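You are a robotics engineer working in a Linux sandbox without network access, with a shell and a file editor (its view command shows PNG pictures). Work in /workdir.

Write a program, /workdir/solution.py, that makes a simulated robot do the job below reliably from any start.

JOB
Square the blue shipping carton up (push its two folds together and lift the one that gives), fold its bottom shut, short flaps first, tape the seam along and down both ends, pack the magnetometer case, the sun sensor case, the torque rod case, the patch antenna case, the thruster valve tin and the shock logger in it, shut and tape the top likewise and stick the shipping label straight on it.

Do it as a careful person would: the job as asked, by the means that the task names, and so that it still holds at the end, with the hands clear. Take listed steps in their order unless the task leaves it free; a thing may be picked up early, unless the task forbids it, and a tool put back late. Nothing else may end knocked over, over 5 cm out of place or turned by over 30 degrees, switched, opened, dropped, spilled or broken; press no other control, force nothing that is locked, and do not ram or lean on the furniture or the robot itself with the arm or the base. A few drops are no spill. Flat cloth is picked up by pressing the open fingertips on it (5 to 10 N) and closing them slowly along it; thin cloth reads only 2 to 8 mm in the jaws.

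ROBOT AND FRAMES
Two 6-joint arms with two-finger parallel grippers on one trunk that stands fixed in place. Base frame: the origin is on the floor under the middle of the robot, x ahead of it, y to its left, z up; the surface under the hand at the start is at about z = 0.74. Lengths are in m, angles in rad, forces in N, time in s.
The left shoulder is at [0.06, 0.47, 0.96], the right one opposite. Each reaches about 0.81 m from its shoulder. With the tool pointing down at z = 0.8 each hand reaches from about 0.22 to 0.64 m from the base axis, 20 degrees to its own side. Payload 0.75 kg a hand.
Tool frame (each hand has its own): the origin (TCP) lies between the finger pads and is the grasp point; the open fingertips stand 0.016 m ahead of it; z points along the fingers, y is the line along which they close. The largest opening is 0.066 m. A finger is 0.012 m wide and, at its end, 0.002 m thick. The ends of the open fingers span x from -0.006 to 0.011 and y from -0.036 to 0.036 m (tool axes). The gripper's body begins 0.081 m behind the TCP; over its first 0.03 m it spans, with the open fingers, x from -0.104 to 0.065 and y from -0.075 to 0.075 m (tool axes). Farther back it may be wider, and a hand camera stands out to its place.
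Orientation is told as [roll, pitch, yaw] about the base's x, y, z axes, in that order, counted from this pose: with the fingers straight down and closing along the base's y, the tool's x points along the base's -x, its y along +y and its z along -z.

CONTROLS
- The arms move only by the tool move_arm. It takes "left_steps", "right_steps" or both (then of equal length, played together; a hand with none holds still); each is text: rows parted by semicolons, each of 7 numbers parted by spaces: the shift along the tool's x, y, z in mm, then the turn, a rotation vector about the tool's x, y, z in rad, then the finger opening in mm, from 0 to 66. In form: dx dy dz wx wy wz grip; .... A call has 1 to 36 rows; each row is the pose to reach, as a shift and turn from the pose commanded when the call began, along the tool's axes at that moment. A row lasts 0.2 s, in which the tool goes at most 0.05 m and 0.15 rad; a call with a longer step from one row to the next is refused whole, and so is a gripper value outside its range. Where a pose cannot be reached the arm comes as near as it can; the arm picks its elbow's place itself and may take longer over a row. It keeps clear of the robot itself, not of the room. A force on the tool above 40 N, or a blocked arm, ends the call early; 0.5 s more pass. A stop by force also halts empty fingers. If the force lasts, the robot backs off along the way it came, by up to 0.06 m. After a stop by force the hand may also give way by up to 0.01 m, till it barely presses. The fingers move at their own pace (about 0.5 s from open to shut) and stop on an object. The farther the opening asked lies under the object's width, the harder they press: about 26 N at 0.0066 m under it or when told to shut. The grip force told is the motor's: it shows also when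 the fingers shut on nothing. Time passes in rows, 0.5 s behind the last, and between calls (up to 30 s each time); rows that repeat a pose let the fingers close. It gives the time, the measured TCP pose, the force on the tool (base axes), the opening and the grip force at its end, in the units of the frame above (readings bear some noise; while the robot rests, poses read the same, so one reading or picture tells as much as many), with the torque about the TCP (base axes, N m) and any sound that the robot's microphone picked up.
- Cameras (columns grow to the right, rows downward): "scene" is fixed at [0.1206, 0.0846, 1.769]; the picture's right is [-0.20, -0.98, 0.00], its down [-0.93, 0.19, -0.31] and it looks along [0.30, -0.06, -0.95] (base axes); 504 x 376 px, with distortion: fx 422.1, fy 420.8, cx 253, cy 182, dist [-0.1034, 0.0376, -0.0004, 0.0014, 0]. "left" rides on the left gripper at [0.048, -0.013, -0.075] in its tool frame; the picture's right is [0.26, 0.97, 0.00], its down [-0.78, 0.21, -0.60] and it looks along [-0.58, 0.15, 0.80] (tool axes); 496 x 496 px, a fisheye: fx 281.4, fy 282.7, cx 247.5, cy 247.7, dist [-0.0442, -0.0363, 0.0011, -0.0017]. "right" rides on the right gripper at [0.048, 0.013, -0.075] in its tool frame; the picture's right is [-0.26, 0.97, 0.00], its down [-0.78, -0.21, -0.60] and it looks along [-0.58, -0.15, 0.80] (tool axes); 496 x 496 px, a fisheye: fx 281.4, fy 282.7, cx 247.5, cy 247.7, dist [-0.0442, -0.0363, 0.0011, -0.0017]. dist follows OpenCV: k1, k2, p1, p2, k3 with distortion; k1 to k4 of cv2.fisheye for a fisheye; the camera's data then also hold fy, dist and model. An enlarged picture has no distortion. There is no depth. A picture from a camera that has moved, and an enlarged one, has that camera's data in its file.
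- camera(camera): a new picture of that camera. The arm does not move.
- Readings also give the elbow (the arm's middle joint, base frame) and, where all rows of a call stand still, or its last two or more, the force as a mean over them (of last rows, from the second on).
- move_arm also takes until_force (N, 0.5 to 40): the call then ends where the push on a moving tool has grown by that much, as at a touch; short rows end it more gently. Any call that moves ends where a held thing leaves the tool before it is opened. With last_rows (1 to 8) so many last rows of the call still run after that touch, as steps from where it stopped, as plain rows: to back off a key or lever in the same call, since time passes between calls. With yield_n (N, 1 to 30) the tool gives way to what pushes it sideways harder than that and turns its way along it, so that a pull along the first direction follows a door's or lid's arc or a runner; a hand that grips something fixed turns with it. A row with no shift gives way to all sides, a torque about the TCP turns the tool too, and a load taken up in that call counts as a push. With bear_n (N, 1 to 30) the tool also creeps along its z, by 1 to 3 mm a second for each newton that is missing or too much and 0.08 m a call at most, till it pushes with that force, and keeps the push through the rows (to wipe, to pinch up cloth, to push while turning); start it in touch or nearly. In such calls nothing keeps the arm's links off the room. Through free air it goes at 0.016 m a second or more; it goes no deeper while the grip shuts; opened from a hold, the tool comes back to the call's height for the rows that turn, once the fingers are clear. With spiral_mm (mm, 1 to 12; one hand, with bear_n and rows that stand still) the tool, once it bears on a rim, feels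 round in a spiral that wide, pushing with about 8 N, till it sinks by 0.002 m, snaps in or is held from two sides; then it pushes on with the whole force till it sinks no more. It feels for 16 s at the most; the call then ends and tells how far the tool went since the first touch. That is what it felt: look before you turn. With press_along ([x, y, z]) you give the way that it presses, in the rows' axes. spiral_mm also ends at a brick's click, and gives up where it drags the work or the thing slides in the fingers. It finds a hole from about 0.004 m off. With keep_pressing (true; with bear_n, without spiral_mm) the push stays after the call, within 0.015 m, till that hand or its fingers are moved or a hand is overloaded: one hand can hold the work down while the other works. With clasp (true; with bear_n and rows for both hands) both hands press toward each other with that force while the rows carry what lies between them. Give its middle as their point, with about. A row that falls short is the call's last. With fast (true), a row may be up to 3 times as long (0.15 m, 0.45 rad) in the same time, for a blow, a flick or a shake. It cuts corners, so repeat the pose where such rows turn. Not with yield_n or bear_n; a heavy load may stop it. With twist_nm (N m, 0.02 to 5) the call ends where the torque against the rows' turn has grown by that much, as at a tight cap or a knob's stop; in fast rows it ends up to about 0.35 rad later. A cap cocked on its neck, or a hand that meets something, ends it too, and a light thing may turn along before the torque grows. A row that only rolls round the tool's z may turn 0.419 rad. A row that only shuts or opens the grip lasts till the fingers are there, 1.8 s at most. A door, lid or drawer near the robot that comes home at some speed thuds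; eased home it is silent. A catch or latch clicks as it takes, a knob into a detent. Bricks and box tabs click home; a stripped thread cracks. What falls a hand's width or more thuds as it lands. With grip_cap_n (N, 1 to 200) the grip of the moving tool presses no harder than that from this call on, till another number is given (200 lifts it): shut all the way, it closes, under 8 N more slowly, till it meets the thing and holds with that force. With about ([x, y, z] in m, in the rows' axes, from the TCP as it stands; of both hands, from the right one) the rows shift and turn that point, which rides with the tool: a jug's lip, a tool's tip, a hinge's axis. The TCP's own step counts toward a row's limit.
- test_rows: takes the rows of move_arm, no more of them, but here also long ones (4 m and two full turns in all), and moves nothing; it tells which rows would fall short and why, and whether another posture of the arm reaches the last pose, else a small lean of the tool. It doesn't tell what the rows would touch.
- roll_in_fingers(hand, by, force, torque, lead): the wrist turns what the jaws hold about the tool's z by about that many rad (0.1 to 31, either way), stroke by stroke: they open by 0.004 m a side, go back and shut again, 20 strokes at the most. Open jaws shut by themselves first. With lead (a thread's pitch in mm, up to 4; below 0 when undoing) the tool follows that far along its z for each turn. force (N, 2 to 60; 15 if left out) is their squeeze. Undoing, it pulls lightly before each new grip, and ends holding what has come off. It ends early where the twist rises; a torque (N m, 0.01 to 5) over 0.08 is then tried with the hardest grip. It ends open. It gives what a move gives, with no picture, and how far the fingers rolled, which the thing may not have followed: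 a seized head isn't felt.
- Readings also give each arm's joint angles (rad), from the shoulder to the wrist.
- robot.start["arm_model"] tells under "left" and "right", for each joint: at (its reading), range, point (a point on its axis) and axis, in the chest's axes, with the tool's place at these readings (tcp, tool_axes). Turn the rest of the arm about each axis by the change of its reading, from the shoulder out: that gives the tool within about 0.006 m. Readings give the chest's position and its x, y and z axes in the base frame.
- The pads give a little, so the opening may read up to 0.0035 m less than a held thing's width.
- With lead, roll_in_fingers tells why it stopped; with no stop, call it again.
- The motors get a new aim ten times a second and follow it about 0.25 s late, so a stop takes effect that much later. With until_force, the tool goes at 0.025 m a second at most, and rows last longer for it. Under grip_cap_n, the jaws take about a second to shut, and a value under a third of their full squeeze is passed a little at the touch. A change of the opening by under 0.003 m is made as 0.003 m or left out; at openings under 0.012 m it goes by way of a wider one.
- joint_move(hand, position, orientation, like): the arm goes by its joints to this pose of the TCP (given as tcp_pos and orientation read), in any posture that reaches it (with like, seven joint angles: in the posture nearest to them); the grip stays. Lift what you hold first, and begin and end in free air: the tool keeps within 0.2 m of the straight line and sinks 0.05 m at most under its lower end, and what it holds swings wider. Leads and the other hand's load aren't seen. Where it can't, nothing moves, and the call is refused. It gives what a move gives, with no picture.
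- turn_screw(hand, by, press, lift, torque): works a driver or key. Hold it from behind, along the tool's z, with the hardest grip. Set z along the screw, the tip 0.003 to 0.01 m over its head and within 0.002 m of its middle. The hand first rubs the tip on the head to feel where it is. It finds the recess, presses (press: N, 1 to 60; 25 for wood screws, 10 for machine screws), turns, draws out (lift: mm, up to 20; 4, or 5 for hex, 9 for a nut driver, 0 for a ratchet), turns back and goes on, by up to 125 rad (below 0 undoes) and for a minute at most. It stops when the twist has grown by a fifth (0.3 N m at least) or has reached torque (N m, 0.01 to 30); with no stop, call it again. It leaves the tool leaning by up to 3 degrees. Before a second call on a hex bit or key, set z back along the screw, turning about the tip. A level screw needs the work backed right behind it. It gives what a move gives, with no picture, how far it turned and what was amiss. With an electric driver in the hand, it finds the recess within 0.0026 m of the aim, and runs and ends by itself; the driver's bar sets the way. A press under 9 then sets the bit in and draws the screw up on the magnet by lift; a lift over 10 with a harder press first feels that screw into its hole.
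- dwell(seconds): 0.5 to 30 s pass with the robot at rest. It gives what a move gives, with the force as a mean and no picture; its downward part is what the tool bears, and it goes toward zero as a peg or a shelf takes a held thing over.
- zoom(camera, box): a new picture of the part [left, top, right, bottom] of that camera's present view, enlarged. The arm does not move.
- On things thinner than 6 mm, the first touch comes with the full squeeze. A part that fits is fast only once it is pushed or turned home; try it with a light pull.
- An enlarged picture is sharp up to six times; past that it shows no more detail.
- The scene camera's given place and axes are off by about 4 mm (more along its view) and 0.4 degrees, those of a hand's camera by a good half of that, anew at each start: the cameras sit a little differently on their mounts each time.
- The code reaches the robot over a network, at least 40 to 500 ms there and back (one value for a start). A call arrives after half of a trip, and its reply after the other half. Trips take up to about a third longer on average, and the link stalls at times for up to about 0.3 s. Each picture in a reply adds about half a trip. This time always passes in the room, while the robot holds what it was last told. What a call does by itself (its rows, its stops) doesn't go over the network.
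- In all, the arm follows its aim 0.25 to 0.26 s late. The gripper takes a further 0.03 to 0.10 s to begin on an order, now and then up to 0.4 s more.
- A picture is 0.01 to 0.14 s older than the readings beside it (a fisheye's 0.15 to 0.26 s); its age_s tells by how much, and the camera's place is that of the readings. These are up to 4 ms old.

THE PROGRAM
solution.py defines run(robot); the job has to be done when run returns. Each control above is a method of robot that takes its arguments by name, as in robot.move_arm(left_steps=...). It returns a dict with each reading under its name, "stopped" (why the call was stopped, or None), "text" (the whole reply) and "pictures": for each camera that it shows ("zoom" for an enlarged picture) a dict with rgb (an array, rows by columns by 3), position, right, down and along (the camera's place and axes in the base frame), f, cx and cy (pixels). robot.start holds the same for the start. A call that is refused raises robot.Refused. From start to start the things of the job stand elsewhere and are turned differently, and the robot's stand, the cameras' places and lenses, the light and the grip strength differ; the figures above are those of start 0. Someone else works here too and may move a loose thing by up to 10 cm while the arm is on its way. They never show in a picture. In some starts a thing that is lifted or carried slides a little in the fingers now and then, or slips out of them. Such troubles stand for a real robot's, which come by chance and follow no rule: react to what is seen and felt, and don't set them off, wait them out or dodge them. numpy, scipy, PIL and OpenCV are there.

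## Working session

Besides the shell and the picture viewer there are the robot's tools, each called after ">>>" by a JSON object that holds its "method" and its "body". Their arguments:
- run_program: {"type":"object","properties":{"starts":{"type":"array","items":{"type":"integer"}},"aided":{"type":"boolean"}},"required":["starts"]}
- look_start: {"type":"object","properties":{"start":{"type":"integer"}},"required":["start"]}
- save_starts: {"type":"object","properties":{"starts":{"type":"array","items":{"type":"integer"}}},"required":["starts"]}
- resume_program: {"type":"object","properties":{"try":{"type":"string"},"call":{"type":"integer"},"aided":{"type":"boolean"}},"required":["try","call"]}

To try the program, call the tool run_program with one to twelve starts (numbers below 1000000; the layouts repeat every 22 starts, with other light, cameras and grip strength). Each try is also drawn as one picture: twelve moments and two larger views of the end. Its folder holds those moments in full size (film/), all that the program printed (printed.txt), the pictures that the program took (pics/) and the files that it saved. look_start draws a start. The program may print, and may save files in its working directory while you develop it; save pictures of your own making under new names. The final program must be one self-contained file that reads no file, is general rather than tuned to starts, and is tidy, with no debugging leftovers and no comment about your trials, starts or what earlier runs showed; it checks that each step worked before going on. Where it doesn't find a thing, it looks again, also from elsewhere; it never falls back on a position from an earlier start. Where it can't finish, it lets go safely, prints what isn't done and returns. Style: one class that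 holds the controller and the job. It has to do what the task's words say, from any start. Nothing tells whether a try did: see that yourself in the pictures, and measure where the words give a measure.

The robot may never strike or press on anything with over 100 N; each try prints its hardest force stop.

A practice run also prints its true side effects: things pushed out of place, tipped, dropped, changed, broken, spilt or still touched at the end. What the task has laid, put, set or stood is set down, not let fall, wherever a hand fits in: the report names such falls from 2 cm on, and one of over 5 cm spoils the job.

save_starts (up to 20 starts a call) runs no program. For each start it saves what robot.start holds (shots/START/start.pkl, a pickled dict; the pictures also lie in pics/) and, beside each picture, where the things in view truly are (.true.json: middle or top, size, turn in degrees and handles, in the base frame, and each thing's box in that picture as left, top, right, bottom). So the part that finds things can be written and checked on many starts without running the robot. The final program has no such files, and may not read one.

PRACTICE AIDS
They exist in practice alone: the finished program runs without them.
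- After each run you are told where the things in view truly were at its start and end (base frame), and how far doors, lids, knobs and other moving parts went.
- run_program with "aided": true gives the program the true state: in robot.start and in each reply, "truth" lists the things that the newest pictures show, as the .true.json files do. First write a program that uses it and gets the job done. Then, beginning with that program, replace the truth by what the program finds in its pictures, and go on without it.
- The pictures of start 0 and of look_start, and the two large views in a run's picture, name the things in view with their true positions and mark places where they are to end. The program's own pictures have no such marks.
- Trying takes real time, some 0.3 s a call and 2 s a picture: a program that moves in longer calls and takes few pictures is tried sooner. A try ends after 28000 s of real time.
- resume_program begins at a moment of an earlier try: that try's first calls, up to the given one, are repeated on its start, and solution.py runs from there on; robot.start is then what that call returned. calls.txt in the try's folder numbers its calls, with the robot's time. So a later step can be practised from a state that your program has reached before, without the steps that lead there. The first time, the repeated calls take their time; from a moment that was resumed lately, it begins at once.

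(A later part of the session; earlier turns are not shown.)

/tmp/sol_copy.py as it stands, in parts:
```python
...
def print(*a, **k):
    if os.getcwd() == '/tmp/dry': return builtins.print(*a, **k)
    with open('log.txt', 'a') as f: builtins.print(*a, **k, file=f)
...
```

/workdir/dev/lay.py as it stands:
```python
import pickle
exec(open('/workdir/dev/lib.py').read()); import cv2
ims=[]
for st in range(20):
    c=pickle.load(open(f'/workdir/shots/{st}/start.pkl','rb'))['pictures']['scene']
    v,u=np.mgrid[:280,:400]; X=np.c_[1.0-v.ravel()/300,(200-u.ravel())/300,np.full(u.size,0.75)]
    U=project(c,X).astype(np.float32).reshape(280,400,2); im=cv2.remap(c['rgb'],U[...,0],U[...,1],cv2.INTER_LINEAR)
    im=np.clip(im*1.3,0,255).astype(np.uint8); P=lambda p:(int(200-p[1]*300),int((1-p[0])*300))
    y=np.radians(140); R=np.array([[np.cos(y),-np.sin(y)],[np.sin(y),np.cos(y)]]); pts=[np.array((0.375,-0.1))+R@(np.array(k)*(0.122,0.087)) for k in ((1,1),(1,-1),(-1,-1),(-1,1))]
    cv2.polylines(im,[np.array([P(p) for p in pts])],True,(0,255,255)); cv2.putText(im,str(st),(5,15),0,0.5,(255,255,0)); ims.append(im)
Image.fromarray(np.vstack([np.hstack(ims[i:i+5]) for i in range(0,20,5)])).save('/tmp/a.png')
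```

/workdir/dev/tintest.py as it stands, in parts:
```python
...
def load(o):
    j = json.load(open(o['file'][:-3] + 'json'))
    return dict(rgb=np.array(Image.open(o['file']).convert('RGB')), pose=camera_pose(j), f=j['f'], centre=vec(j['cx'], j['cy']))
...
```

```bash
cd /workdir/src; cat dev.py tr.py; cat dry.py dry_more.py dryall.sh; cat /workdir/dev/sum.sh
```

```text
import pickle, time
from PIL import Image
np.set_printoptions(precision=3, suppress=True, linewidth=200)
import builtins, os
def print(*a, **k):
    if os.getcwd() == '/tmp/dry': return builtins.print(*a, **k)
    with open('log.txt', 'a') as f: builtins.print(*a, **k, file=f)
NAMES = {'blue shipping carton': CARTON, 'red tape gun': GUN}
class Dev(Packer):
    def __init__(s, robot, resumed=False):
        s.n = 0; s.truth = {}; s.views = []; s.note(robot.start)
        if resumed: s.robot = robot; s.reading = robot.start
        else: super().__init__(robot)
    def note(s, r):
        for t in r.get('truth', []) or []: s.truth[NAMES.get(t['name'], t['name'].replace('blue shipping carton ', ''))] = t
    def call(s, control, **k):
        s.n += 1; r = super().call(control, **k); s.note(r)
        if 'heard' in r.get('text', ''): print('      <%d %s>' % (s.n, r.get('heard')))
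        if 'out of reach' in r.get('text', ''): print('SHORT', s.n, [l for l in r['text'].split('\n') if 'out of reach' in l])
        if r.get('stopped'): s.show('STOP ' + str(r['stopped'])[:100])
        return r
    def show(s, tag=''):
        o = f"[{s.n}] t={s.reading['time']:.0f} {tag}"
        for h in HANDS:
            o += f" | {h[0]} {s.at(h)[:3,3]} e{np.round(s.lag(h)*1000).astype(int)} F{np.round(s.reading[h+'_force']).astype(int)} g{s.gap(h)*1000:.1f}" + (f"/{s.reading[h+'_grip_force']:.0f}" if s.reading[h+'_grip_force'] > 2 else '')
        print(o)
    def save(s, name):
        pickle.dump({k: v for k, v in s.__dict__.items() if k not in ('robot', 'reading', 'views')}, open(name + '.pkl', 'wb')); print('checkpoint', name, 'call', s.n)
    def checkpoint(s, name): s.last = np.r_[s.reading['time'], s.reading['left_tcp_pos'], s.reading['right_tcp_pos']]; s.save(name)
    def restore(s, path):
        f = Packer.__new__(Packer); f.hold_still = lambda h: None
        try: Packer.__init__(f, s.robot)
        except Exception: pass
        del f.hold_still; s.__dict__.update(f.__dict__); s.__dict__.update(pickle.load(open(path, "rb")))
    def view(s, camera, points=None, margin=0.03):
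        v = super().view(camera, points, margin); v['n'] = s.n; s.views.append(v); return v
    def drawn(s, name, view, state):
        v = dict(view, pose=s.true_camera(view, state)[0]); im = v['rgb'].copy(); im[v['hidden'] > 0] += np.uint8([25, 0, 0]) * (im[v['hidden'] > 0] < 200)
        b = s.boxes(name, state, True); e, sh, _ = rim(v, b)
        for u in project(v, rim_points(b, e, sh)): cv2.circle(im, tuple(np.round(u * 8).astype(int).tolist()), 8, (0, 255, 0), -1, shift=3)
        return im
    def fit(s, name, view, reach, *a):
        r = super().fit(name, view, reach, *a); T = s.where(name, r[1])
        if getattr(s, 'quiet', 0): return r
        Image.fromarray(s.drawn(name, view, r[1])).save(f"f{view['n']:04d}_{name.split()[0]}.png")
        print(f"  [{view['n']}] fit {name.split()[0]} {view['camera']} {r[0]:.2f} {T[:3,3]} {math.degrees(azimuth(T[:3,0])):.1f}", np.round(np.degrees(r[1][PART[FOLDS]])) if name == CARTON else '', np.round(np.degrees(r[1][PART['zero', view['camera']]] + r[1][PART['play', view['camera']]]), 1) if view['camera'] in HANDS else '')
        return r
    def shot(s, name, cam=SCENE, p=None, r=0.22):
        v = s.view(cam, p, r)
        if name: Image.fromarray(v['rgb']).save(name + '.png')
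        return v
    def told(s, tag=''):
        c = s.truth.get(CARTON); g = s.truth.get(GUN)
        print(tag, 'truth', c and (c['centre'], c['yaw'], c['tilt']), ' '.join(''.join(w[0] for w in k.split()) + f"={v['now']:.0f}" for k, v in s.truth.items() if 'now' in v), *(('gun', g['centre'], g['yaw'], g['tilt']) if g and getattr(s, 'gunlog', 0) else ()))
    def rep(s, name=None, p=(0.38, -0.02, 0.9), r=0.22): s.show(); s.shot(name, SCENE, p, r); s.told(name or '')
    def move(s, paths, speed=0.15, rest=0, **o):
        r = super().move(paths, speed, rest, **o); s.show('mv'); return r
    def easiest(s, what, *a, **k):
        r = super().easiest(what, *a, **k); print('  easiest', what, r[0], {h: np.round(q, 1) for h, q in r[1].items()}); return r
import traceback, re, glob, json
def stages(robot, *steps, load=None):
    s = Dev(robot, bool(load))
    if load:
        st = re.search(r'start(\d+)', os.environ.get('DRY', '') or os.getcwd()); st = st and st.group(1)
        for f in sorted(glob.glob(f'/workdir/runs/*/{load}.pkl'))[::-1]:
            d = pickle.load(open(f, 'rb'))
            if os.environ.get('DRY') and f'start{st}/' in f or not os.environ.get('DRY') and np.allclose(d['last'][1:], np.r_[robot.start['left_tcp_pos'], robot.start['right_tcp_pos']], atol=0.002) and abs(d['last'][0] - robot.start['time']) < 31: s.restore(f); print('from', f); break
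        else: raise SystemExit('no checkpoint')
        if os.environ.get('DRY'): s.call('dwell', seconds=0.5)
    try:
        for i, step in enumerate(steps):
            print('==', getattr(step, '__name__', step)); s.whys = 0 if i == len(steps) - 1 - int(os.environ.get('BACK', 0)) or not os.environ.get('DRY') else 99
            if isinstance(step, str) and step[0] == '>': s.last = np.r_[s.reading['time'], s.reading['left_tcp_pos'], s.reading['right_tcp_pos']]; s.save(step[1:])
            elif isinstance(step, str): getattr(s, step)(); s.told()
            else: step(s); s.told()
    except Exception: print(traceback.format_exc()[-900:])
    s.show('end'); return s
def why(s, hand, poses, *but, opening=None):
    o = []
    for q in postures(hand, poses[0]):
        w = dict(room=9, reach=9, bend=9, gap=(9, ''))
        for i, T in enumerate(poses):
            q = solve(hand, T, q)
            if q is None: w['lost'] = i; break
            b = arm_balls(hand, q, s.grip[hand] if opening is None else opening, *s.held[hand])
            g = min([(round(clearance(b, x), 3), n[:6], i) for n, x in {**s.fixtures, **{n: s.boxes(n) for n in s.base}}.items() if n not in but])
            w.update(room=round(min(w['room'], joint_room(q)), 2), reach=round(min(w['reach'], spare_reach(hand, T)), 3), bend=round(min(w['bend'], abs(q[4])), 2), gap=min(w['gap'], g))
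        o.append(str(w).replace('np.float64', ''))
    return ' || '.join(o)
def brief(c): return [brief(v) for v in c] if isinstance(c, tuple) else c if isinstance(c, str) else 'T' if np.ndim(c) > 1 else np.round(c, 3).tolist()
def easiest_dev(s, what, choices, paths, *but, **k):
    choices = list(choices)
    try: r = Packer.easiest(s, what, choices, paths, *but, **k)
    except Failed:
        if k.get('least') or not what and not os.environ.get('THEN') or os.environ.get('WHAT', '') not in what: raise
        s.whys = getattr(s, 'whys', 0) + 1
        for c in choices[::1 + len(choices) // int(os.environ.get('WHY', 4))] * (s.whys <= int(os.environ.get('WHYS', 0 if os.environ.get('DRY') else 2))):
            for h, p in paths(c).items(): print('   why', brief(c), h, why(s, h, p, *but, opening=k.get('opening')))
        raise
    if not what: return r
    e = {h: round(rehearse(h, p, s.room(h, *HANDS, *but, opening=k.get('opening'), laden=k.get('laden', True)), r[1][h])[0], 2) for h, p in paths(r[0]).items()}
    s.lines = getattr(s, 'lines', {}); s.lines[what, tuple(r[1])] = ('  easiest', what, brief(r[0]), {h[0]: (float(e[h]), np.round(q, 1).tolist()) for h, q in r[1].items()}); return r
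Dev.easiest = easiest_dev

def travel_dev(s, *a, **k):
    for l in getattr(s, 'lines', {}).values(): print(*l)
    s.lines = {}; return Packer.travel(s, *a, **k)
Dev.travel = travel_dev

def upper_side_dev(s, T):
    r = Packer.upper_side(s, T); view = s.views[-1]
    middle = upright((*placed(T, s.hull())[0, 0, :2], TABLE + 0.18), azimuth(T[:3, 0]))
    top = apply(middle, level_grid((-0.09, -0.066), (0.09, 0.066), 0.003, 0))
    print('  UPPER', r, 'expected', round(T[2, 2]), [round(float(sample(likeness(name, view), project(view, top)).mean()), 3) for name in (TAPE, LABEL)])
    return r
Dev.upper_side = upper_side_dev

def looks_like_dev(s, name, points, camera=SCENE, margin=0.03):
    r = Packer.looks_like(s, name, points, camera, margin)
    if name != TAPE and not os.environ.get('DRY'):
        v = s.views[-1]; im = v['rgb'].copy(); like = likeness(name, v)
        for u in project(v, points): cv2.circle(im, tuple(np.round(u * 8).astype(int).tolist()), 8, (0, 255, 0), -1, shift=3)
        Image.fromarray(np.hstack([im, np.uint8(np.dstack([like * 255] * 3))])).save(f"k{s.n:04d}_{name.split()[0]}.png"); print('  LIKE', s.n, name, camera, '%.2f' % r.mean())
    return r
Dev.looks_like = looks_like_dev
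def traced(fn, p=(0.4, -0.05, 0.85), split=0):
    def go(s):
        s.quiet = 0; m = s.move
        def mv(paths, *a, **k):
            n = max(len(v) if isinstance(v, list) else 0 for v in paths.values())
            for i in range(0, n, split) if split and n > split else [None]:
                r = m(paths if i is None else {h: v[i:i + split] for h, v in paths.items()}, *a, **k)
                s.shot(f'm{s.n:03d}' if getattr(s, 'pics', 0) else None, SCENE, p, 0.25); s.told('     ')
                if not r: break
            return r
        s.move = mv
        try: fn(s)
        finally: del s.move
    go.__name__ = getattr(fn, '__name__', 'go')
    return go
def q(s): s.quiet = 1
def pics(s): s.pics = 1
#!/usr/bin/env python3
# dry run of solution.py on an ideal robot that always sees what it expects: checks reach, clearance and row sizes
import sys, pickle, json, os, numpy as np
st=int(sys.argv[1]); os.environ['DRY']=f'start{st}'; exec(open(os.environ.get('SOL','/workdir/solution.py')).read())
S0=pickle.load(open(f'/workdir/shots/{st}/start.pkl','rb')); TR={t['name']:t for t in json.load(open(f'/workdir/shots/{st}/pics/000_scene.true.json'))['things']}
class R:
    class Refused(Exception): pass
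    def __init__(s): s.start=dict(S0); s.t=0
    def rep(s):
        r={k:v for k,v in s.start.items() if k!='pictures'}; r.update(stopped=None,time=s.t,text=''); p=s.p
        for h in HANDS:
            if h not in p.joints: continue
            T=backed(forward(h,p.joints[h]),TIP); r[h+'_tcp_pos']=list(T[:3,3]); r[h+'_orientation']=list(Rotation.from_matrix(T[:3,:3]@FINGERS_DOWN).as_euler('xyz')); r[h+'_joint angles']=list(np.insert(p.joints[h]*JOINT_SIGN[h],2,0)); r[h+'_finger_gap']=p.grip[h]
        return r
    def move_arm(s,**k): s.t+=0.2*max(len(v.split(';')) for n,v in k.items() if 'steps' in n)+0.7; return s.rep()
    def joint_move(s,**k): return s.rep()
    def dwell(s,seconds): s.t+=seconds; return s.rep()
    def zoom(s,camera,box):
        p=dict(s.start['pictures'][camera])
        if camera in HANDS: T=forward(camera,s.p.joints[camera])@s.p.mounts[camera]; p.update(position=T[:3,3],right=T[:3,0],down=T[:3,1],along=T[:3,2])
        return dict(s.rep(),pictures={'zoom':p})
_init=Dev.__init__
def init(s,robot,*a): robot.p=s; _init(s,robot,*a)
Dev.__init__=init; Dev.fit=lambda s,n,v,r,*a:(1,s.state.copy(),s.doubt.copy()); Dev.told=lambda s,t='':None
_send=Packer.send
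def send(s,rows,**o):
    for h in rows:
        d=np.abs(np.diff([s.joints[h]]+[q for q,_ in rows[h]],axis=0)).max()
        if d>0.45: print('JUMP',h,d)
    return _send(s,rows,**o)
Packer.send=send
def survey(s):
    L=pickle.load(open('/workdir/dev/layouts.pkl','rb'))[st]; s.park(RIGHT,LEFT); x,y,a=L[CARTON]; u=-heading(rad(a)); s.forget(FOLDS,[.003]*5,(rad(2),0,0,0,0)); s.expect(CARTON,facing(vec(x,y,TABLE)-u*0.085,np.cross(UP,u),x=u))
    for n in (*ITEMS,GUN,LABEL): x,y,a=L[n]; s.expect(n,upright((x,y,TABLE+HEIGHTS[n]),rad(a+90*(n==LABEL))))
    s.fixtures['feeder']=placed(s.where(LABEL),FEEDER); s.edge=L['edge']; s.expect(BOARD,upright((*L['foot'][:2],TABLE+0.002),L['foot'][2]))
Dev.survey=survey; Dev.calibrate=lambda s:None
if len(sys.argv)<3: Dev.show=lambda s,t='':None
if os.path.exists('/workdir/src/dry_more.py'): exec(open('/workdir/src/dry_more.py').read())
os.makedirs('/tmp/dry',exist_ok=True); os.chdir('/tmp/dry'); r=R(); run(r); print('dry end',st,r.t)
import textwrap
_SRC=open(os.environ.get('SOL','/workdir/solution.py')).read()
def patch(name,*pairs):
    i=_SRC.index('    def '+name+'('); m=re.search(r'\n(    def |    # ---|\S)',_SRC[i+8:]); src=textwrap.dedent(_SRC[i:i+8+m.start()])
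    for a,b in pairs:
        assert a in src,(name,a); src=src.replace(a,b)
    exec(src,globals()); setattr(Packer,name,globals()[name])
patch('lift_fold',(' and span() > LENGTH + WIDTH - 0.015',''),(' and 0.005 < before - span() < 0.024',''))
_roll=Packer.roll
Packer.roll=lambda s,*a,**k:_roll(s,*a,**k) or True
patch('press_roller',('(trails(point + inward * depth) - free > (0.009, 0.0004)).any()','trails(point + inward * depth) is not None and depth > 0.03'))
Packer.looks_like=lambda s,n,p,*a,**k:np.full(len(p),float(n==TAPE))
patch('pick',('abs(self.gap(hand) - width) > 0.006','False'))
Packer.gap=lambda s,h:max(s.reading[h+'_finger_gap'],{GUN:0.0216,LABEL:0,None:0}.get(s.holding[h],min(ITEMS.get(s.holding[h],(0,0))[:2])))
patch('grasp_handle',('abs(self.gap(RIGHT) - 0.022) > 0.004','False'))

Packer.upper_side=Dev.upper_side=lambda s,T: round(T[2,2])
#!/bin/bash
# dryall.sh [starts]: last lines of dry runs
for s in ${@:-0 1 2 3 4 5 6 7 8 9 10 11 12 13 14 15 16 17 18 19}; do echo $s; done | OMP_NUM_THREADS=1 OPENBLAS_NUM_THREADS=1 xargs -P2 -I{} sh -c '/workdir/src/dry.py {} > /tmp/dry/out{}.txt 2>&1'
for s in ${@:-0 1 2 3 4 5 6 7 8 9 10 11 12 13 14 15 16 17 18 19}; do echo "$s: $(grep '^==' /tmp/dry/out$s.txt | tail -1) $(grep -h 'Mishap\|Failed\|Error\|JUMP\|^NOTE' /tmp/dry/out$s.txt | head -${N:-3} | tr '\n' ' ') $(tail -1 /tmp/dry/out$s.txt | cut -c1-16)"; done
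#!/bin/bash
# sum.sh RUN: mishaps, stops and thuds of each start
for d in /workdir/runs/$1_start*; do echo "--- $(basename $d) $(tail -1 $d/log.txt | cut -c1-22) $(grep -c . $d/calls.txt)"; awk '/^== [0-9]/{st=$2} /Mishap|STOP|SHORT|thud|NOT DONE|Error/{sub(/\| l .*/,""); print "  " st ": " substr($0,1,170)}' $d/log.txt; done
```

>>> {"method": "save_starts", "body": {"starts": [20,21]}}

```text
shots/20: start.pkl, pics/000_scene.true.json, pics/000_right.true.json, pics/000_left.true.json
shots/21: start.pkl, pics/000_scene.true.json, pics/000_right.true.json, pics/000_left.true.json
```

```bash
cd /workdir; grep -l "layouts.pkl" dev/*.py /tmp/*.py 2>/dev/null; python3 -c "
import pickle,numpy as np
L=pickle.load(open('dev/layouts.pkl','rb'))
for k,v in L.items(): print(k, np.round(v['carton'],3), round(v['edge'],3), np.round(v['tape gun'],2), np.round(v['foot'],2))
print(L[0])
"; ls runs | tail -30
```

```text
dev/lay2.py
/tmp/board3.py
/tmp/lay.py
0 [ 3.91e-01 -1.80e-02 -9.60e+01] 0.202 [ 0.42 -0.41 26.  ] [0.66 0.01 0.09]
1 [ 4.02e-01 -6.40e-02 -8.70e+01] 0.192 [ 0.44 -0.49 20.  ] [ 0.66 -0.08 -0.03]
2 [ 4.18e-01  7.30e-02 -1.03e+02] 0.244 [ 0.44 -0.34  5.  ] [ 0.66 -0.02  0.01]
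3 [ 4.1e-01 -6.0e-02 -9.0e+01] 0.304 [ 0.5  -0.41  4.  ] [ 0.76 -0.05 -0.  ]
4 [ 3.55e-01  1.40e-02 -7.70e+01] 0.252 [ 0.48 -0.36 -8.  ] [0.71 0.05 0.06]
5 [ 3.58e-01  2.30e-02 -8.90e+01] 0.254 [  0.47  -0.43 -14.  ] [0.73 0.04 0.02]
6 [ 4.23e-01  5.80e-02 -8.50e+01] 0.248 [ 0.46 -0.39 20.  ] [0.69 0.08 0.01]
7 [  0.379   0.074 -55.   ] 0.244 [ 0.44 -0.35 26.  ] [0.71 0.02 0.05]
8 [ 3.96e-01 -4.20e-02 -8.90e+01] 0.196 [ 0.4  -0.46 22.  ] [0.63 0.01 0.01]
9 [  0.349  -0.078 -73.   ] 0.246 [ 0.44 -0.47 12.  ] [ 0.72 -0.11  0.  ]
10 [ 3.55e-01 -7.40e-02 -8.40e+01] 0.25 [ 0.45 -0.49 12.  ] [ 0.73 -0.08  0.  ]
11 [ 3.59e-01  2.40e-02 -9.00e+01] 0.182 [ 0.49 -0.34  0.  ] [ 0.72  0.02 -0.  ]
12 [ 4.2e-01  5.5e-02 -9.0e+01] 0.25 [ 0.44 -0.37  2.  ] [0.72 0.   0.01]
13 [  0.42   -0.145 -90.   ] 0.258 [ 0.45 -0.58  4.  ] [ 0.72 -0.19 -0.01]
14 [ 3.48e-01  4.30e-02 -7.50e+01] 0.248 [ 0.43 -0.31 -4.  ] [ 0.71 -0.   -0.01]
15 [ 4.05e-01  2.00e-02 -9.20e+01] 0.246 [ 0.43 -0.39 -2.  ] [ 0.71  0.02 -0.05]
16 [  0.419  -0.099 -82.   ] 0.26 [ 0.44 -0.59  6.  ] [ 0.7  -0.15  0.11]
17 [ 5.01e-01 -6.60e-02 -7.80e+01] 0.258 [ 0.45 -0.49 33.  ] [ 0.69 -0.01 -0.02]
18 [ 3.93e-01 -1.30e-02 -9.10e+01] 0.248 [ 0.5  -0.43 20.  ] [ 0.7  -0.09  0.1 ]
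19 [ 4.2e-01  5.5e-02 -9.0e+01] 0.25 [ 0.44 -0.38  2.  ] [ 0.71 -0.   -0.  ]
{'carton': (0.391, -0.018, -96.0), 'magnetometer case': (0.532, 0.235, -41.0), 'sun sensor case': (0.585, 0.082, 87.0), 'torque rod case': (0.401, 0.359, -23.0), 'patch antenna case': (0.442, 0.157, 100.0), 'thruster valve tin': (0.304, 0.316, 8.0), 'shock logger': (0.334, 0.212, 44.0), 'shipping label': (0.658, -0.363, -92.0), 'tape gun': (np.float64(0.42008293151287857), np.float64(-0.41155807843688685), 26.0), 'edge': np.float64(0.20200000000000007), 'foot': (0.6579795827259932, 0.012233810560121731, 0.09197388996128239)}
111_start73
111_start74
111_start76
111_start77
111_start78
112_start79
112_start80
112_start81
112_start82
112_start83
112_start84
112_start85
112_start88
112_start89
112_start90
112_start92
112_start97
113_start100
113_start101
113_start102
113_start103
113_start104
113_start105
113_start106
113_start107
113_start110
113_start118
113_start20
113_start21
114_start21
```

```bash
cd /workdir; cat /tmp/lay.py; echo ------; cat dev/lay2.py; echo -----; tail -20 /tmp/board3.py; python3 -c "
import json
for s in (20,21):
  for t in json.load(open(f'shots/{s}/pics/000_scene.true.json'))['things']: print(s, {k:v for k,v in t.items() if k in ('name','centre','yaw','size','tilt','top')})
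"
```

```text
# layouts for dry runs, from the start pictures
exec(open('/workdir/dev/off.py').read())
import json,glob
src=open('/workdir/dev/lib.py').read(); ns={}; exec(src,ns); out={}; ims=[]
for st in range(20):
    c=pickle.load(open(f'/workdir/shots/{st}/start.pkl','rb'))['pictures']['scene']; T={}
    for f in glob.glob(f'/workdir/shots/{st}/pics/*.true.json'):
        for t in json.load(open(f))['things']: T[NAMES.get(t['name'],t['name'])]=t
    K=np.array([[c['f'],0,c['cx']],[0,c['fy'],c['cy']],[0,0,1]]); K2=K.copy(); K2[1,1]=c['f']; rgb=cv2.undistort(c['rgb'],K,np.array(c['dist']),None,K2)
    v=dict(rgb=rgb,pose=camera_pose(c),f=c['f'],centre=vec(c['cx'],c['cy']),hidden=np.zeros(rgb.shape[:2],np.uint8)); L={n:(*T[n]['centre'][:2],T[n]['yaw']) for n in T if n in (CARTON,LABEL,*ITEMS)}
    if st==3: L[CARTON]=(0.41,-0.06,-90)
    m=vec(0,0,0.769); like=likeness(GUN,rgb)*(np.ptp(rgb,axis=2)>25); P=likely_places(v,like,placed(pose(m),SHAPES[GUN]),m,np.array(((0.36,-0.6),(0.58,-0.28))),np.radians(np.arange(-20,50,2))); L[GUN]=(*P[0][1:3],math.degrees(P[0][3]))
    if st==17: L[GUN]=(0.452,-0.488,33)
    if st==2: L[GUN]=(0.442,-0.338,5)
    L['edge']=table_edge(v); B=np.vstack([placed(upright((x,y,0.76),rad(a)),SHAPES[n]) for n,(x,y,a) in ((n,L[n]) for n in (*ITEMS,GUN))]); F=board_foot(v,B); L['foot']=(*F[:2,3],azimuth(F[:3,0])); out[st]=L
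    print(st,np.array(L[GUN]),round(L['edge'],3),np.array(L['foot']))
pickle.dump(out,open('/workdir/dev/layouts.pkl','wb'))
------
# layouts for dry runs, from the start pictures
exec(open('/workdir/dev/off.py').read())
import json,glob
src=open('/workdir/dev/lib.py').read(); ns={}; exec(src,ns); out={}; ims=[]
for st in range(20):
    c=pickle.load(open(f'/workdir/shots/{st}/start.pkl','rb'))['pictures']['scene']; T={}
    for f in glob.glob(f'/workdir/shots/{st}/pics/*.true.json'):
        for t in json.load(open(f))['things']: T[NAMES.get(t['name'],t['name'])]=t
    K=np.array([[c['f'],0,c['cx']],[0,c['fy'],c['cy']],[0,0,1]]); K2=K.copy(); K2[1,1]=c['f']; rgb=cv2.undistort(c['rgb'],K,np.array(c['dist']),None,K2)
    v=dict(rgb=rgb,pose=camera_pose(c),f=c['f'],centre=vec(c['cx'],c['cy']),hidden=np.zeros(rgb.shape[:2],np.uint8)); L={n:(*T[n]['centre'][:2],T[n]['yaw']) for n in T if n in (CARTON,LABEL,*ITEMS)}
    if st==3: L[CARTON]=(0.41,-0.06,-90)
    m=vec(0,0,0.769); like=likeness(GUN,rgb)*(np.ptp(rgb,axis=2)>25); P=likely_places(v,like,placed(pose(m),SHAPES[GUN]),m,np.array(((0.36,-0.6),(0.58,-0.28))),np.radians(np.arange(-20,50,2))); L[GUN]=(*P[0][1:3],math.degrees(P[0][3])) if P else (0.45,-0.45,10)
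    if st==17: L[GUN]=(0.452,-0.488,33)
    if st==2: L[GUN]=(0.442,-0.338,5)
    L['edge']=table_edge(v); B=np.vstack([placed(upright((x,y,0.76),rad(a)),SHAPES[n]) for n,(x,y,a) in ((n,L[n]) for n in (*ITEMS,GUN))]); F=board_foot(v,B); L['foot']=(*F[:2,3],azimuth(F[:3,0])); out[st]=L
    if st in (3,4,5,7,10,11,14) or not 0.63<L['foot'][0]<0.85: L['foot']=(max(0.71,max(L[n][0] for n in ITEMS)+0.05),0,0)
    L['foot']={9:(0.71,-0.07,0),13:(0.714,-0.192,0),17:(0.684,-0.078,-0.035)}.get(st,L['foot'])
    print(st,np.array(L[GUN]),round(L['edge'],3),np.array(L['foot']))
pickle.dump(out,open('/workdir/dev/layouts.pkl','wb'))
-----
for d in sorted(glob.glob('/workdir/runs/11[12]_start*'))+sorted(glob.glob('/workdir/runs/10[0-9]_start*')):
    if not os.path.exists(d+'/s0.pkl'): continue
    old=pickle.load(open(d+'/s0.pkl','rb'))
    s=Packer.__new__(Packer); s.state=np.zeros(sum(len(x) for x in SPREADS.values())); s.doubt=np.diag(np.concatenate(list(SPREADS.values()))**2); s.base={}; s.fallen=set(); s.edge=old['edge']
    f=sorted(glob.glob(d+'/pics/*_zoom.png'))[0]; j=json.load(open(f[:-4]+'.json')); rgb=np.array(Image.open(f).convert('RGB'))
    v=dict(rgb=rgb,pose=camera_pose(j),told=camera_pose(j),f=j['f'],centre=vec(j['cx'],j['cy']),camera=SCENE,hidden=np.zeros(rgb.shape[:2],np.uint8))
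    s.view=lambda *a,**k:v; sh=[]
    def fit(*a): r=Packer.fit(s,*a); sh.append(round(r[0],2)); return r
    s.fit=fit
    behind = np.array(((0.55, -0.35), (0.9, 0.35))); s.expect(BOARD, pose((*behind.mean(0), TABLE + HEIGHTS[BOARD])))
    ok=s.seek(BOARD,[(v,behind)]); T=s.where(BOARD); st=int(d.split('start')[1])
    print(d[-12:],st%22,ok,sh,T[:2,3],round(math.degrees(azimuth(T[:3,0])),1)); 
    if ok: feet[st%22]=(*T[:2,3],azimuth(T[:3,0]))
    g=level_grid((0.55,-0.5),(1.0,0.45),0.002,TABLE); im=sample(rgb,project(v,g)).copy()
    for a,c in corners(s.boxes(BOARD))[0][EDGES]:
        p=on_level(v,project(v,np.array([a,c])),TABLE)[:,:2]; p=(p-(0.55,-0.5))/0.002
        cv2.line(im,tuple(np.round(p[0]).astype(int).tolist()),tuple(np.round(p[1]).astype(int).tolist()),(0,255,0),1)
    ims.append(np.ascontiguousarray(im.transpose(1,0,2)[::-1,::-1]))
Image.fromarray(np.vstack([np.hstack(ims[i:i+4]) for i in (0,4,8,12,16,20)])).save('/tmp/a.png')
pickle.dump(feet,open('/tmp/feet.pkl','wb')); print(sorted(feet))
20 {'name': 'blue shipping carton', 'centre': [0.289, 0.018, 0.742], 'size': [0.24, 0.101, 0.004], 'yaw': -76.0, 'tilt': 0}
20 {'name': 'magnetometer case', 'centre': [0.463, 0.297, 0.754], 'size': [0.075, 0.05, 0.028], 'yaw': -53.0, 'tilt': 0}
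20 {'name': 'blue shipping carton inside', 'top': [0.245, 0.007, 0.828], 'size': [0.228, 0.158], 'yaw': -76.0}
20 {'name': 'sun sensor case', 'centre': [0.333, 0.276, 0.753], 'size': [0.07, 0.045, 0.026], 'yaw': -154.0, 'tilt': 0}
20 {'name': 'torque rod case', 'centre': [0.591, 0.309, 0.754], 'size': [0.1, 0.028, 0.028], 'yaw': 17.0, 'tilt': 0}
20 {'name': 'patch antenna case', 'centre': [0.527, 0.196, 0.751], 'size': [0.055, 0.052, 0.022], 'yaw': -44.0, 'tilt': 0}
20 {'name': 'thruster valve tin', 'centre': [0.522, 0.037, 0.756], 'size': [0.048, 0.048, 0.032], 'yaw': -171.0, 'tilt': 0}
20 {'name': 'shock logger', 'centre': [0.4, 0.415, 0.75], 'size': [0.06, 0.036, 0.02], 'yaw': -13.0, 'tilt': 0}
20 {'name': 'shipping label', 'centre': [0.677, -0.356, 0.815], 'size': [0.076, 0.114, 0.0], 'yaw': -88.0, 'tilt': 0}
20 {'name': 'blue shipping carton back wall', 'centre': [0.33, -0.147, 0.752]}
20 {'name': 'blue shipping carton left wall', 'centre': [0.28, 0.052, 0.749]}
20 {'name': 'blue shipping carton left top flap', 'centre': [0.367, 0.074, 0.749]}
20 {'name': 'blue shipping carton front bottom flap', 'centre': [0.198, -0.005, 0.742]}
20 {'name': 'blue shipping carton left bottom flap', 'centre': [0.193, 0.031, 0.749]}
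20 {'name': 'blue shipping carton back bottom flap', 'centre': [0.239, -0.169, 0.752]}
20 {'name': 'blue shipping carton front top flap', 'centre': [0.38, 0.041, 0.742]}
21 {'name': 'blue shipping carton', 'centre': [0.449, -0.066, 0.742], 'size': [0.24, 0.101, 0.004], 'yaw': -106.0, 'tilt': 0}
21 {'name': 'magnetometer case', 'centre': [0.417, 0.339, 0.754], 'size': [0.075, 0.05, 0.028], 'yaw': -151.0, 'tilt': 0}
21 {'name': 'blue shipping carton inside', 'top': [0.406, -0.053, 0.828], 'size': [0.228, 0.158], 'yaw': -106.0}
21 {'name': 'sun sensor case', 'centre': [0.548, 0.326, 0.753], 'size': [0.07, 0.045, 0.026], 'yaw': 133.0, 'tilt': 0}
21 {'name': 'torque rod case', 'centre': [0.59, 0.104, 0.754], 'size': [0.1, 0.028, 0.028], 'yaw': -58.0, 'tilt': 0}
21 {'name': 'patch antenna case', 'centre': [0.491, 0.129, 0.751], 'size': [0.055, 0.052, 0.022], 'yaw': 123.0, 'tilt': 0}
21 {'name': 'thruster valve tin', 'centre': [0.309, 0.13, 0.756], 'size': [0.048, 0.048, 0.032], 'yaw': 179.0, 'tilt': 0}
21 {'name': 'shock logger', 'centre': [0.399, 0.216, 0.75], 'size': [0.06, 0.036, 0.02], 'yaw': 135.0, 'tilt': 0}
21 {'name': 'shipping label', 'centre': [0.776, -0.412, 0.815], 'size': [0.076, 0.114, 0.0], 'yaw': -110.0, 'tilt': 0}
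21 {'name': 'blue shipping carton back bottom flap', 'centre': [0.311, -0.202, 0.752]}
21 {'name': 'blue shipping carton front bottom flap', 'centre': [0.359, -0.039, 0.742]}
21 {'name': 'blue shipping carton back wall', 'centre': [0.401, -0.229, 0.752]}
21 {'name': 'blue shipping carton left bottom flap', 'centre': [0.373, -0.007, 0.749]}
21 {'name': 'blue shipping carton left wall', 'centre': [0.459, -0.032, 0.749]}
21 {'name': 'blue shipping carton back top flap', 'centre': [0.491, -0.255, 0.752]}
21 {'name': 'blue shipping carton front top flap', 'centre': [0.539, -0.092, 0.742]}
```

View /workdir/shots/20/pics/000_scene.png

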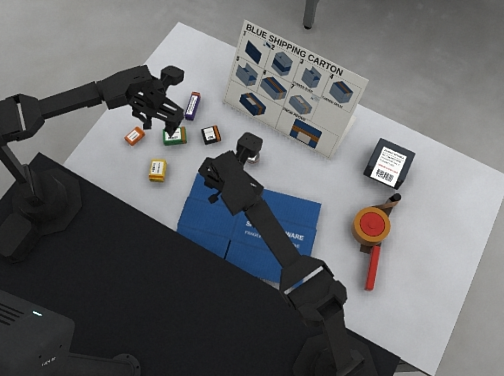

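```bash
cd /workdir; awk '/^== 3/{p=1} p' runs/113_start20/log.txt | cut -c1-200 | head -60
```

```text
== 3 square the carton up
  [66] fit carton scene 0.76 [ 0.311 -0.062  0.747] 104.1 [3. 0. 0. 0. 0.] 
  [66] fit carton scene 0.17 [ 0.301 -0.035  0.817] 103.6 [51.  0.  0.  0. -0.] 
  [66] fit carton scene 0.76 [ 0.311 -0.062  0.798] 104.0 [ 3.  0. -0.  0.  0.] 
  [66] fit carton scene 0.76 [ 0.311 -0.062  0.773] 104.0 [3. 0. 0. 0. 0.] 
  [66] fit carton scene 0.76 [ 0.311 -0.062  0.747] 104.1 [3. 0. 0. 0. 0.] 
  [66] fit carton scene 0.20 [0.332 0.021 0.829] 90.3 [90.  0.  0. -0.  0.] 
  easiest take the shock logger ['T', 0.036, 0] {'l': (1.0, [-0.2, 0.2, 2.1, 0.0, 0.9, 0.1])}
  easiest reach the folds [-0.035, 28, 0, 0, 0, 0] {'l': (0.93, [-0.8, 0.3, 2.3, -1.1, 0.3, -0.1])}
  easiest reach the folds [0, 28, 0, 0, 0, 0] {'r': (0.99, [0.3, 0.3, 2.1, 0.7, 0.8, -0.4])}
  [70] fit carton left 0.97 [ 0.312 -0.067  0.798] 106.1 [ 3.  0. -0.  0.  0.] [ 1.3 -0.7 -0.1 -3.6  1.2 -0.1]
  [72] fit carton right 0.90 [ 0.312 -0.064  0.798] 105.0 [2. 0. 0. 1. 0.] [ 2.4 -0.2  0.2 -5.6 -2.5  1.7]
[73] t=125 mv | l [0.289 0.156 0.746] e[0 0 1] F[-2  3  3] g0.0/26 | r [ 0.363 -0.258  0.758] e[-1  1  0] F[0 1 2] g36.0
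[74] t=128 mv | l [0.292 0.153 0.743] e[ 3 -4  7] F[-10  16  24] g0.0/25 | r [ 0.365 -0.258  0.75 ] e[2 1 4] F[-9 -6 14] g35.6
[75] t=130 mv | l [0.292 0.146 0.743] e[ 0 -1  0] F[-2  3  2] g0.0/26 | r [ 0.363 -0.249  0.759] e[2 1 1] F[-2 -2  0] g36.0
[76] t=132 mv | l [0.295 0.14  0.747] e[ -3  14 -12] F[-4 19  0] g0.0/26 | r [ 0.361 -0.246  0.76 ] e[ 10 -13  -1] F[  2 -20  -1] g38.8/9
[77] t=135 mv | l [0.294 0.145 0.745] e[ -2  13 -10] F[-2 13  6] g0.0/25 | r [ 0.357 -0.238  0.821] e[ 11 -16  -4] F[  5 -16  -4] g38.4/7
[78] t=137 mv | l [0.298 0.14  0.748] e[ 2  6 -4] F[ 0  9 -1] g0.0/26 | r [ 0.358 -0.248  0.758] e[ 3 -9 -1] F[  2 -11   2] g37.4/4
[79] t=141 mv | l [0.284 0.19  0.827] e[-1  1 -1] F[ 3 -4 -3] g0.0/26 | r [ 0.372 -0.296  0.839] e[1 1 1] F[ 0  1 -4] g36.0
  [82] fit carton scene 0.75 [ 0.311 -0.062  0.747] 102.6 [3. 0. 0. 0. 0.] 
  [82] fit carton scene 0.18 [ 0.323 -0.013  0.817] 101.2 [65.  0.  0.  0. -0.] 
  [82] fit carton scene 0.75 [ 0.311 -0.062  0.798] 102.6 [3. 0. 0. 0. 0.] 
  [82] fit carton scene 0.75 [ 0.311 -0.062  0.773] 102.6 [3. 0. 0. 0. 0.] 
  [82] fit carton scene 0.75 [ 0.311 -0.062  0.747] 102.6 [3. 0. 0. 0. 0.] 
  [82] fit carton scene 0.20 [0.333 0.02  0.829] 90.3 [90.  0.  0.  0.  0.] 
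  easiest reach the folds [-0.035, 28, 0, 0, -0.001, 0] {'l': (0.99, [-0.8, 0.3, 2.3, -1.0, 0.3, -0.0])}
  easiest reach the folds [0, 28, 0, 0, -0.002, 0] {'r': (0.99, [0.3, 0.3, 2.2, 0.7, 0.8, -0.4])}
  [86] fit carton left 0.97 [ 0.311 -0.065  0.747] 104.5 [2. 1. 0. 0. 0.] [ 1.3 -0.5 -0.1 -3.5  1.  -0. ]
  [88] fit carton right 0.93 [ 0.311 -0.064  0.746] 103.6 [2. 0. 0. 0. 0.] [ 2.4 -0.1  0.1 -5.6 -2.6  1.6]
[89] t=163 mv | l [0.295 0.156 0.745] e[1 0 0] F[-2  2  3] g0.0/26 | r [ 0.357 -0.262  0.756] e[-2 -1  0] F[-2 -1  2] g36.0
[90] t=166 mv | l [0.296 0.154 0.741] e[ 3 -3  6] F[-6 11 18] g0.0/26 | r [ 0.36  -0.261  0.75 ] e[ 1 -1  6] F[-15 -11  22] g35.6
[91] t=168 mv | l [0.297 0.147 0.742] e[1 0 1] F[-2  3  3] g0.0/26 | r [ 0.358 -0.25   0.757] e[2 1 0] F[-3 -1  0] g36.0
[92] t=170 mv | l [0.3   0.14  0.746] e[ -2  14 -11] F[-2 20  0] g0.0/26 | r [ 0.356 -0.248  0.758] e[  9 -13  -2] F[  4 -19  -3] g38.8/9
[93] t=173 mv | l [0.299 0.144 0.745] e[-1 12 -9] F[-5 13  7] g0.0/26 | r [ 0.353 -0.24   0.818] e[ 10 -16  -5] F[  4 -18  -6] g38.4/8
[94] t=175 mv | l [0.301 0.141 0.746] e[ 1  6 -5] F[-2  9  0] g0.0/25 | r [ 0.353 -0.249  0.757] e[ 2 -7 -2] F[  0 -10   5] g37.0/4
[95] t=178 mv | l [0.288 0.19  0.826] e[-1  1 -1] F[ 2 -4 -3] g0.0/26 | r [ 0.365 -0.297  0.838] e[1 0 1] F[-1  0 -3] g36.0
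  [98] fit carton scene 0.75 [ 0.311 -0.064  0.747] 101.5 [3. 0. 0. 0. 0.] 
  [98] fit carton scene 0.19 [ 0.323 -0.015  0.817] 100.1 [64.  0.  0.  0. -0.] 
  [98] fit carton scene 0.74 [ 0.31  -0.064  0.798] 101.4 [3. 0. 0. 0. 0.] 
  [98] fit carton scene 0.75 [ 0.311 -0.064  0.773] 101.4 [3. 0. 0. 0. 0.] 
  [98] fit carton scene 0.75 [ 0.311 -0.064  0.746] 101.4 [ 3.  0. -0.  0.  0.] 
  [98] fit carton scene 0.19 [0.333 0.02  0.829] 90.3 [90.  0.  0. -0.  0.] 
  easiest reach the folds [-0.035, 28, 0, 0, 0.001, 0] {'l': (0.99, [-0.8, 0.3, 2.3, -1.0, 0.3, -0.0])}
  easiest reach the folds [0, 28, 0, 0, 0.002, 0] {'r': (0.99, [0.3, 0.3, 2.2, 0.7, 0.8, -0.4])}
  [102] fit carton left 0.99 [ 0.311 -0.066  0.746] 103.3 [ 2.  0. -0.  0.  0.] [ 1.3 -0.4 -0.1 -3.5  1.  -0.1]
  [104] fit carton right 0.95 [ 0.31  -0.066  0.746] 102.5 [2. 0. 0. 1. 0.] [ 2.4 -0.   0.1 -5.6 -2.6  1.6]
[105] t=201 mv | l [0.297 0.155 0.747] e[ 0 -1  0] F[-2  2  4] g0.0/26 | r [ 0.353 -0.263  0.759] e[0 0 0] F[2 1 2] g36.0
[106] t=204 mv | l [0.299 0.154 0.741] e[ 1 -2  4] F[-6  8 14] g0.0/26 | r [ 0.356 -0.262  0.75 ] e[2 1 2] F[-8 -4 11] g35.8
[107] t=206 mv | l [0.299 0.145 0.744] e[ 0 -1  0] F[-2  2  2] g0.0/26 | r [ 0.354 -0.253  0.76 ] e[2 0 1] F[-2 -2  1] g36.0
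[108] t=207 mv | l [0.304 0.124 0.759] e[ 0 -2  0] F[ 0  0 -2] g0.0/25 | r [ 0.345 -0.238  0.763] e[ 2 -1  0] F[ 1 -1 -2] g36.0
[109] t=210 mv | l [0.292 0.174 0.838] e[-1  1 -1] F[ 3 -2 -3] g0.0/25 | r [ 0.357 -0.286  0.844] e[2 1 1] F[ 1  1 -3] g36.0
  [112] fit carton scene 0.72 [ 0.308 -0.052  0.746] 100.9 [2. 0. 0. 0. 0.] 
  [112] fit carton scene 0.18 [ 0.298 -0.025  0.817] 100.4 [50.  0.  0.  0.  0.] 
  [112] fit carton scene 0.73 [ 0.307 -0.052  0.798] 100.8 [3. 0. 0. 0. 0.] 
  [112] fit carton scene 0.72 [ 0.308 -0.052  0.773] 100.9 [3. 0. 0. 0. 0.] 
  [112] fit carton scene 0.72 [ 0.308 -0.052  0.746] 100.9 [2. 0. 0. 0. 0.] 
  [112] fit carton scene 0.21 [0.333 0.013 0.829] 90.4 [91.  0.  0. -0.  0.] 
  easiest reach the folds [-0.035, 28, 0, 0, -0.001, 0] {'l': (0.99, [-0.7, 0.3, 2.3, -1.1, 0.3, 0.0])}
  easiest reach the folds [0, 28, 0, 0, 0.002, 0] {'r': (0.99, [0.4, 0.3, 2.2, 0.7, 0.7, -0.4])}
  [116] fit carton left 0.97 [ 0.307 -0.055  0.798] 102.7 [3. 1. 0. 0. 0.] [ 1.3 -0.4 -0.1 -3.5  1.1 -0. ]
```

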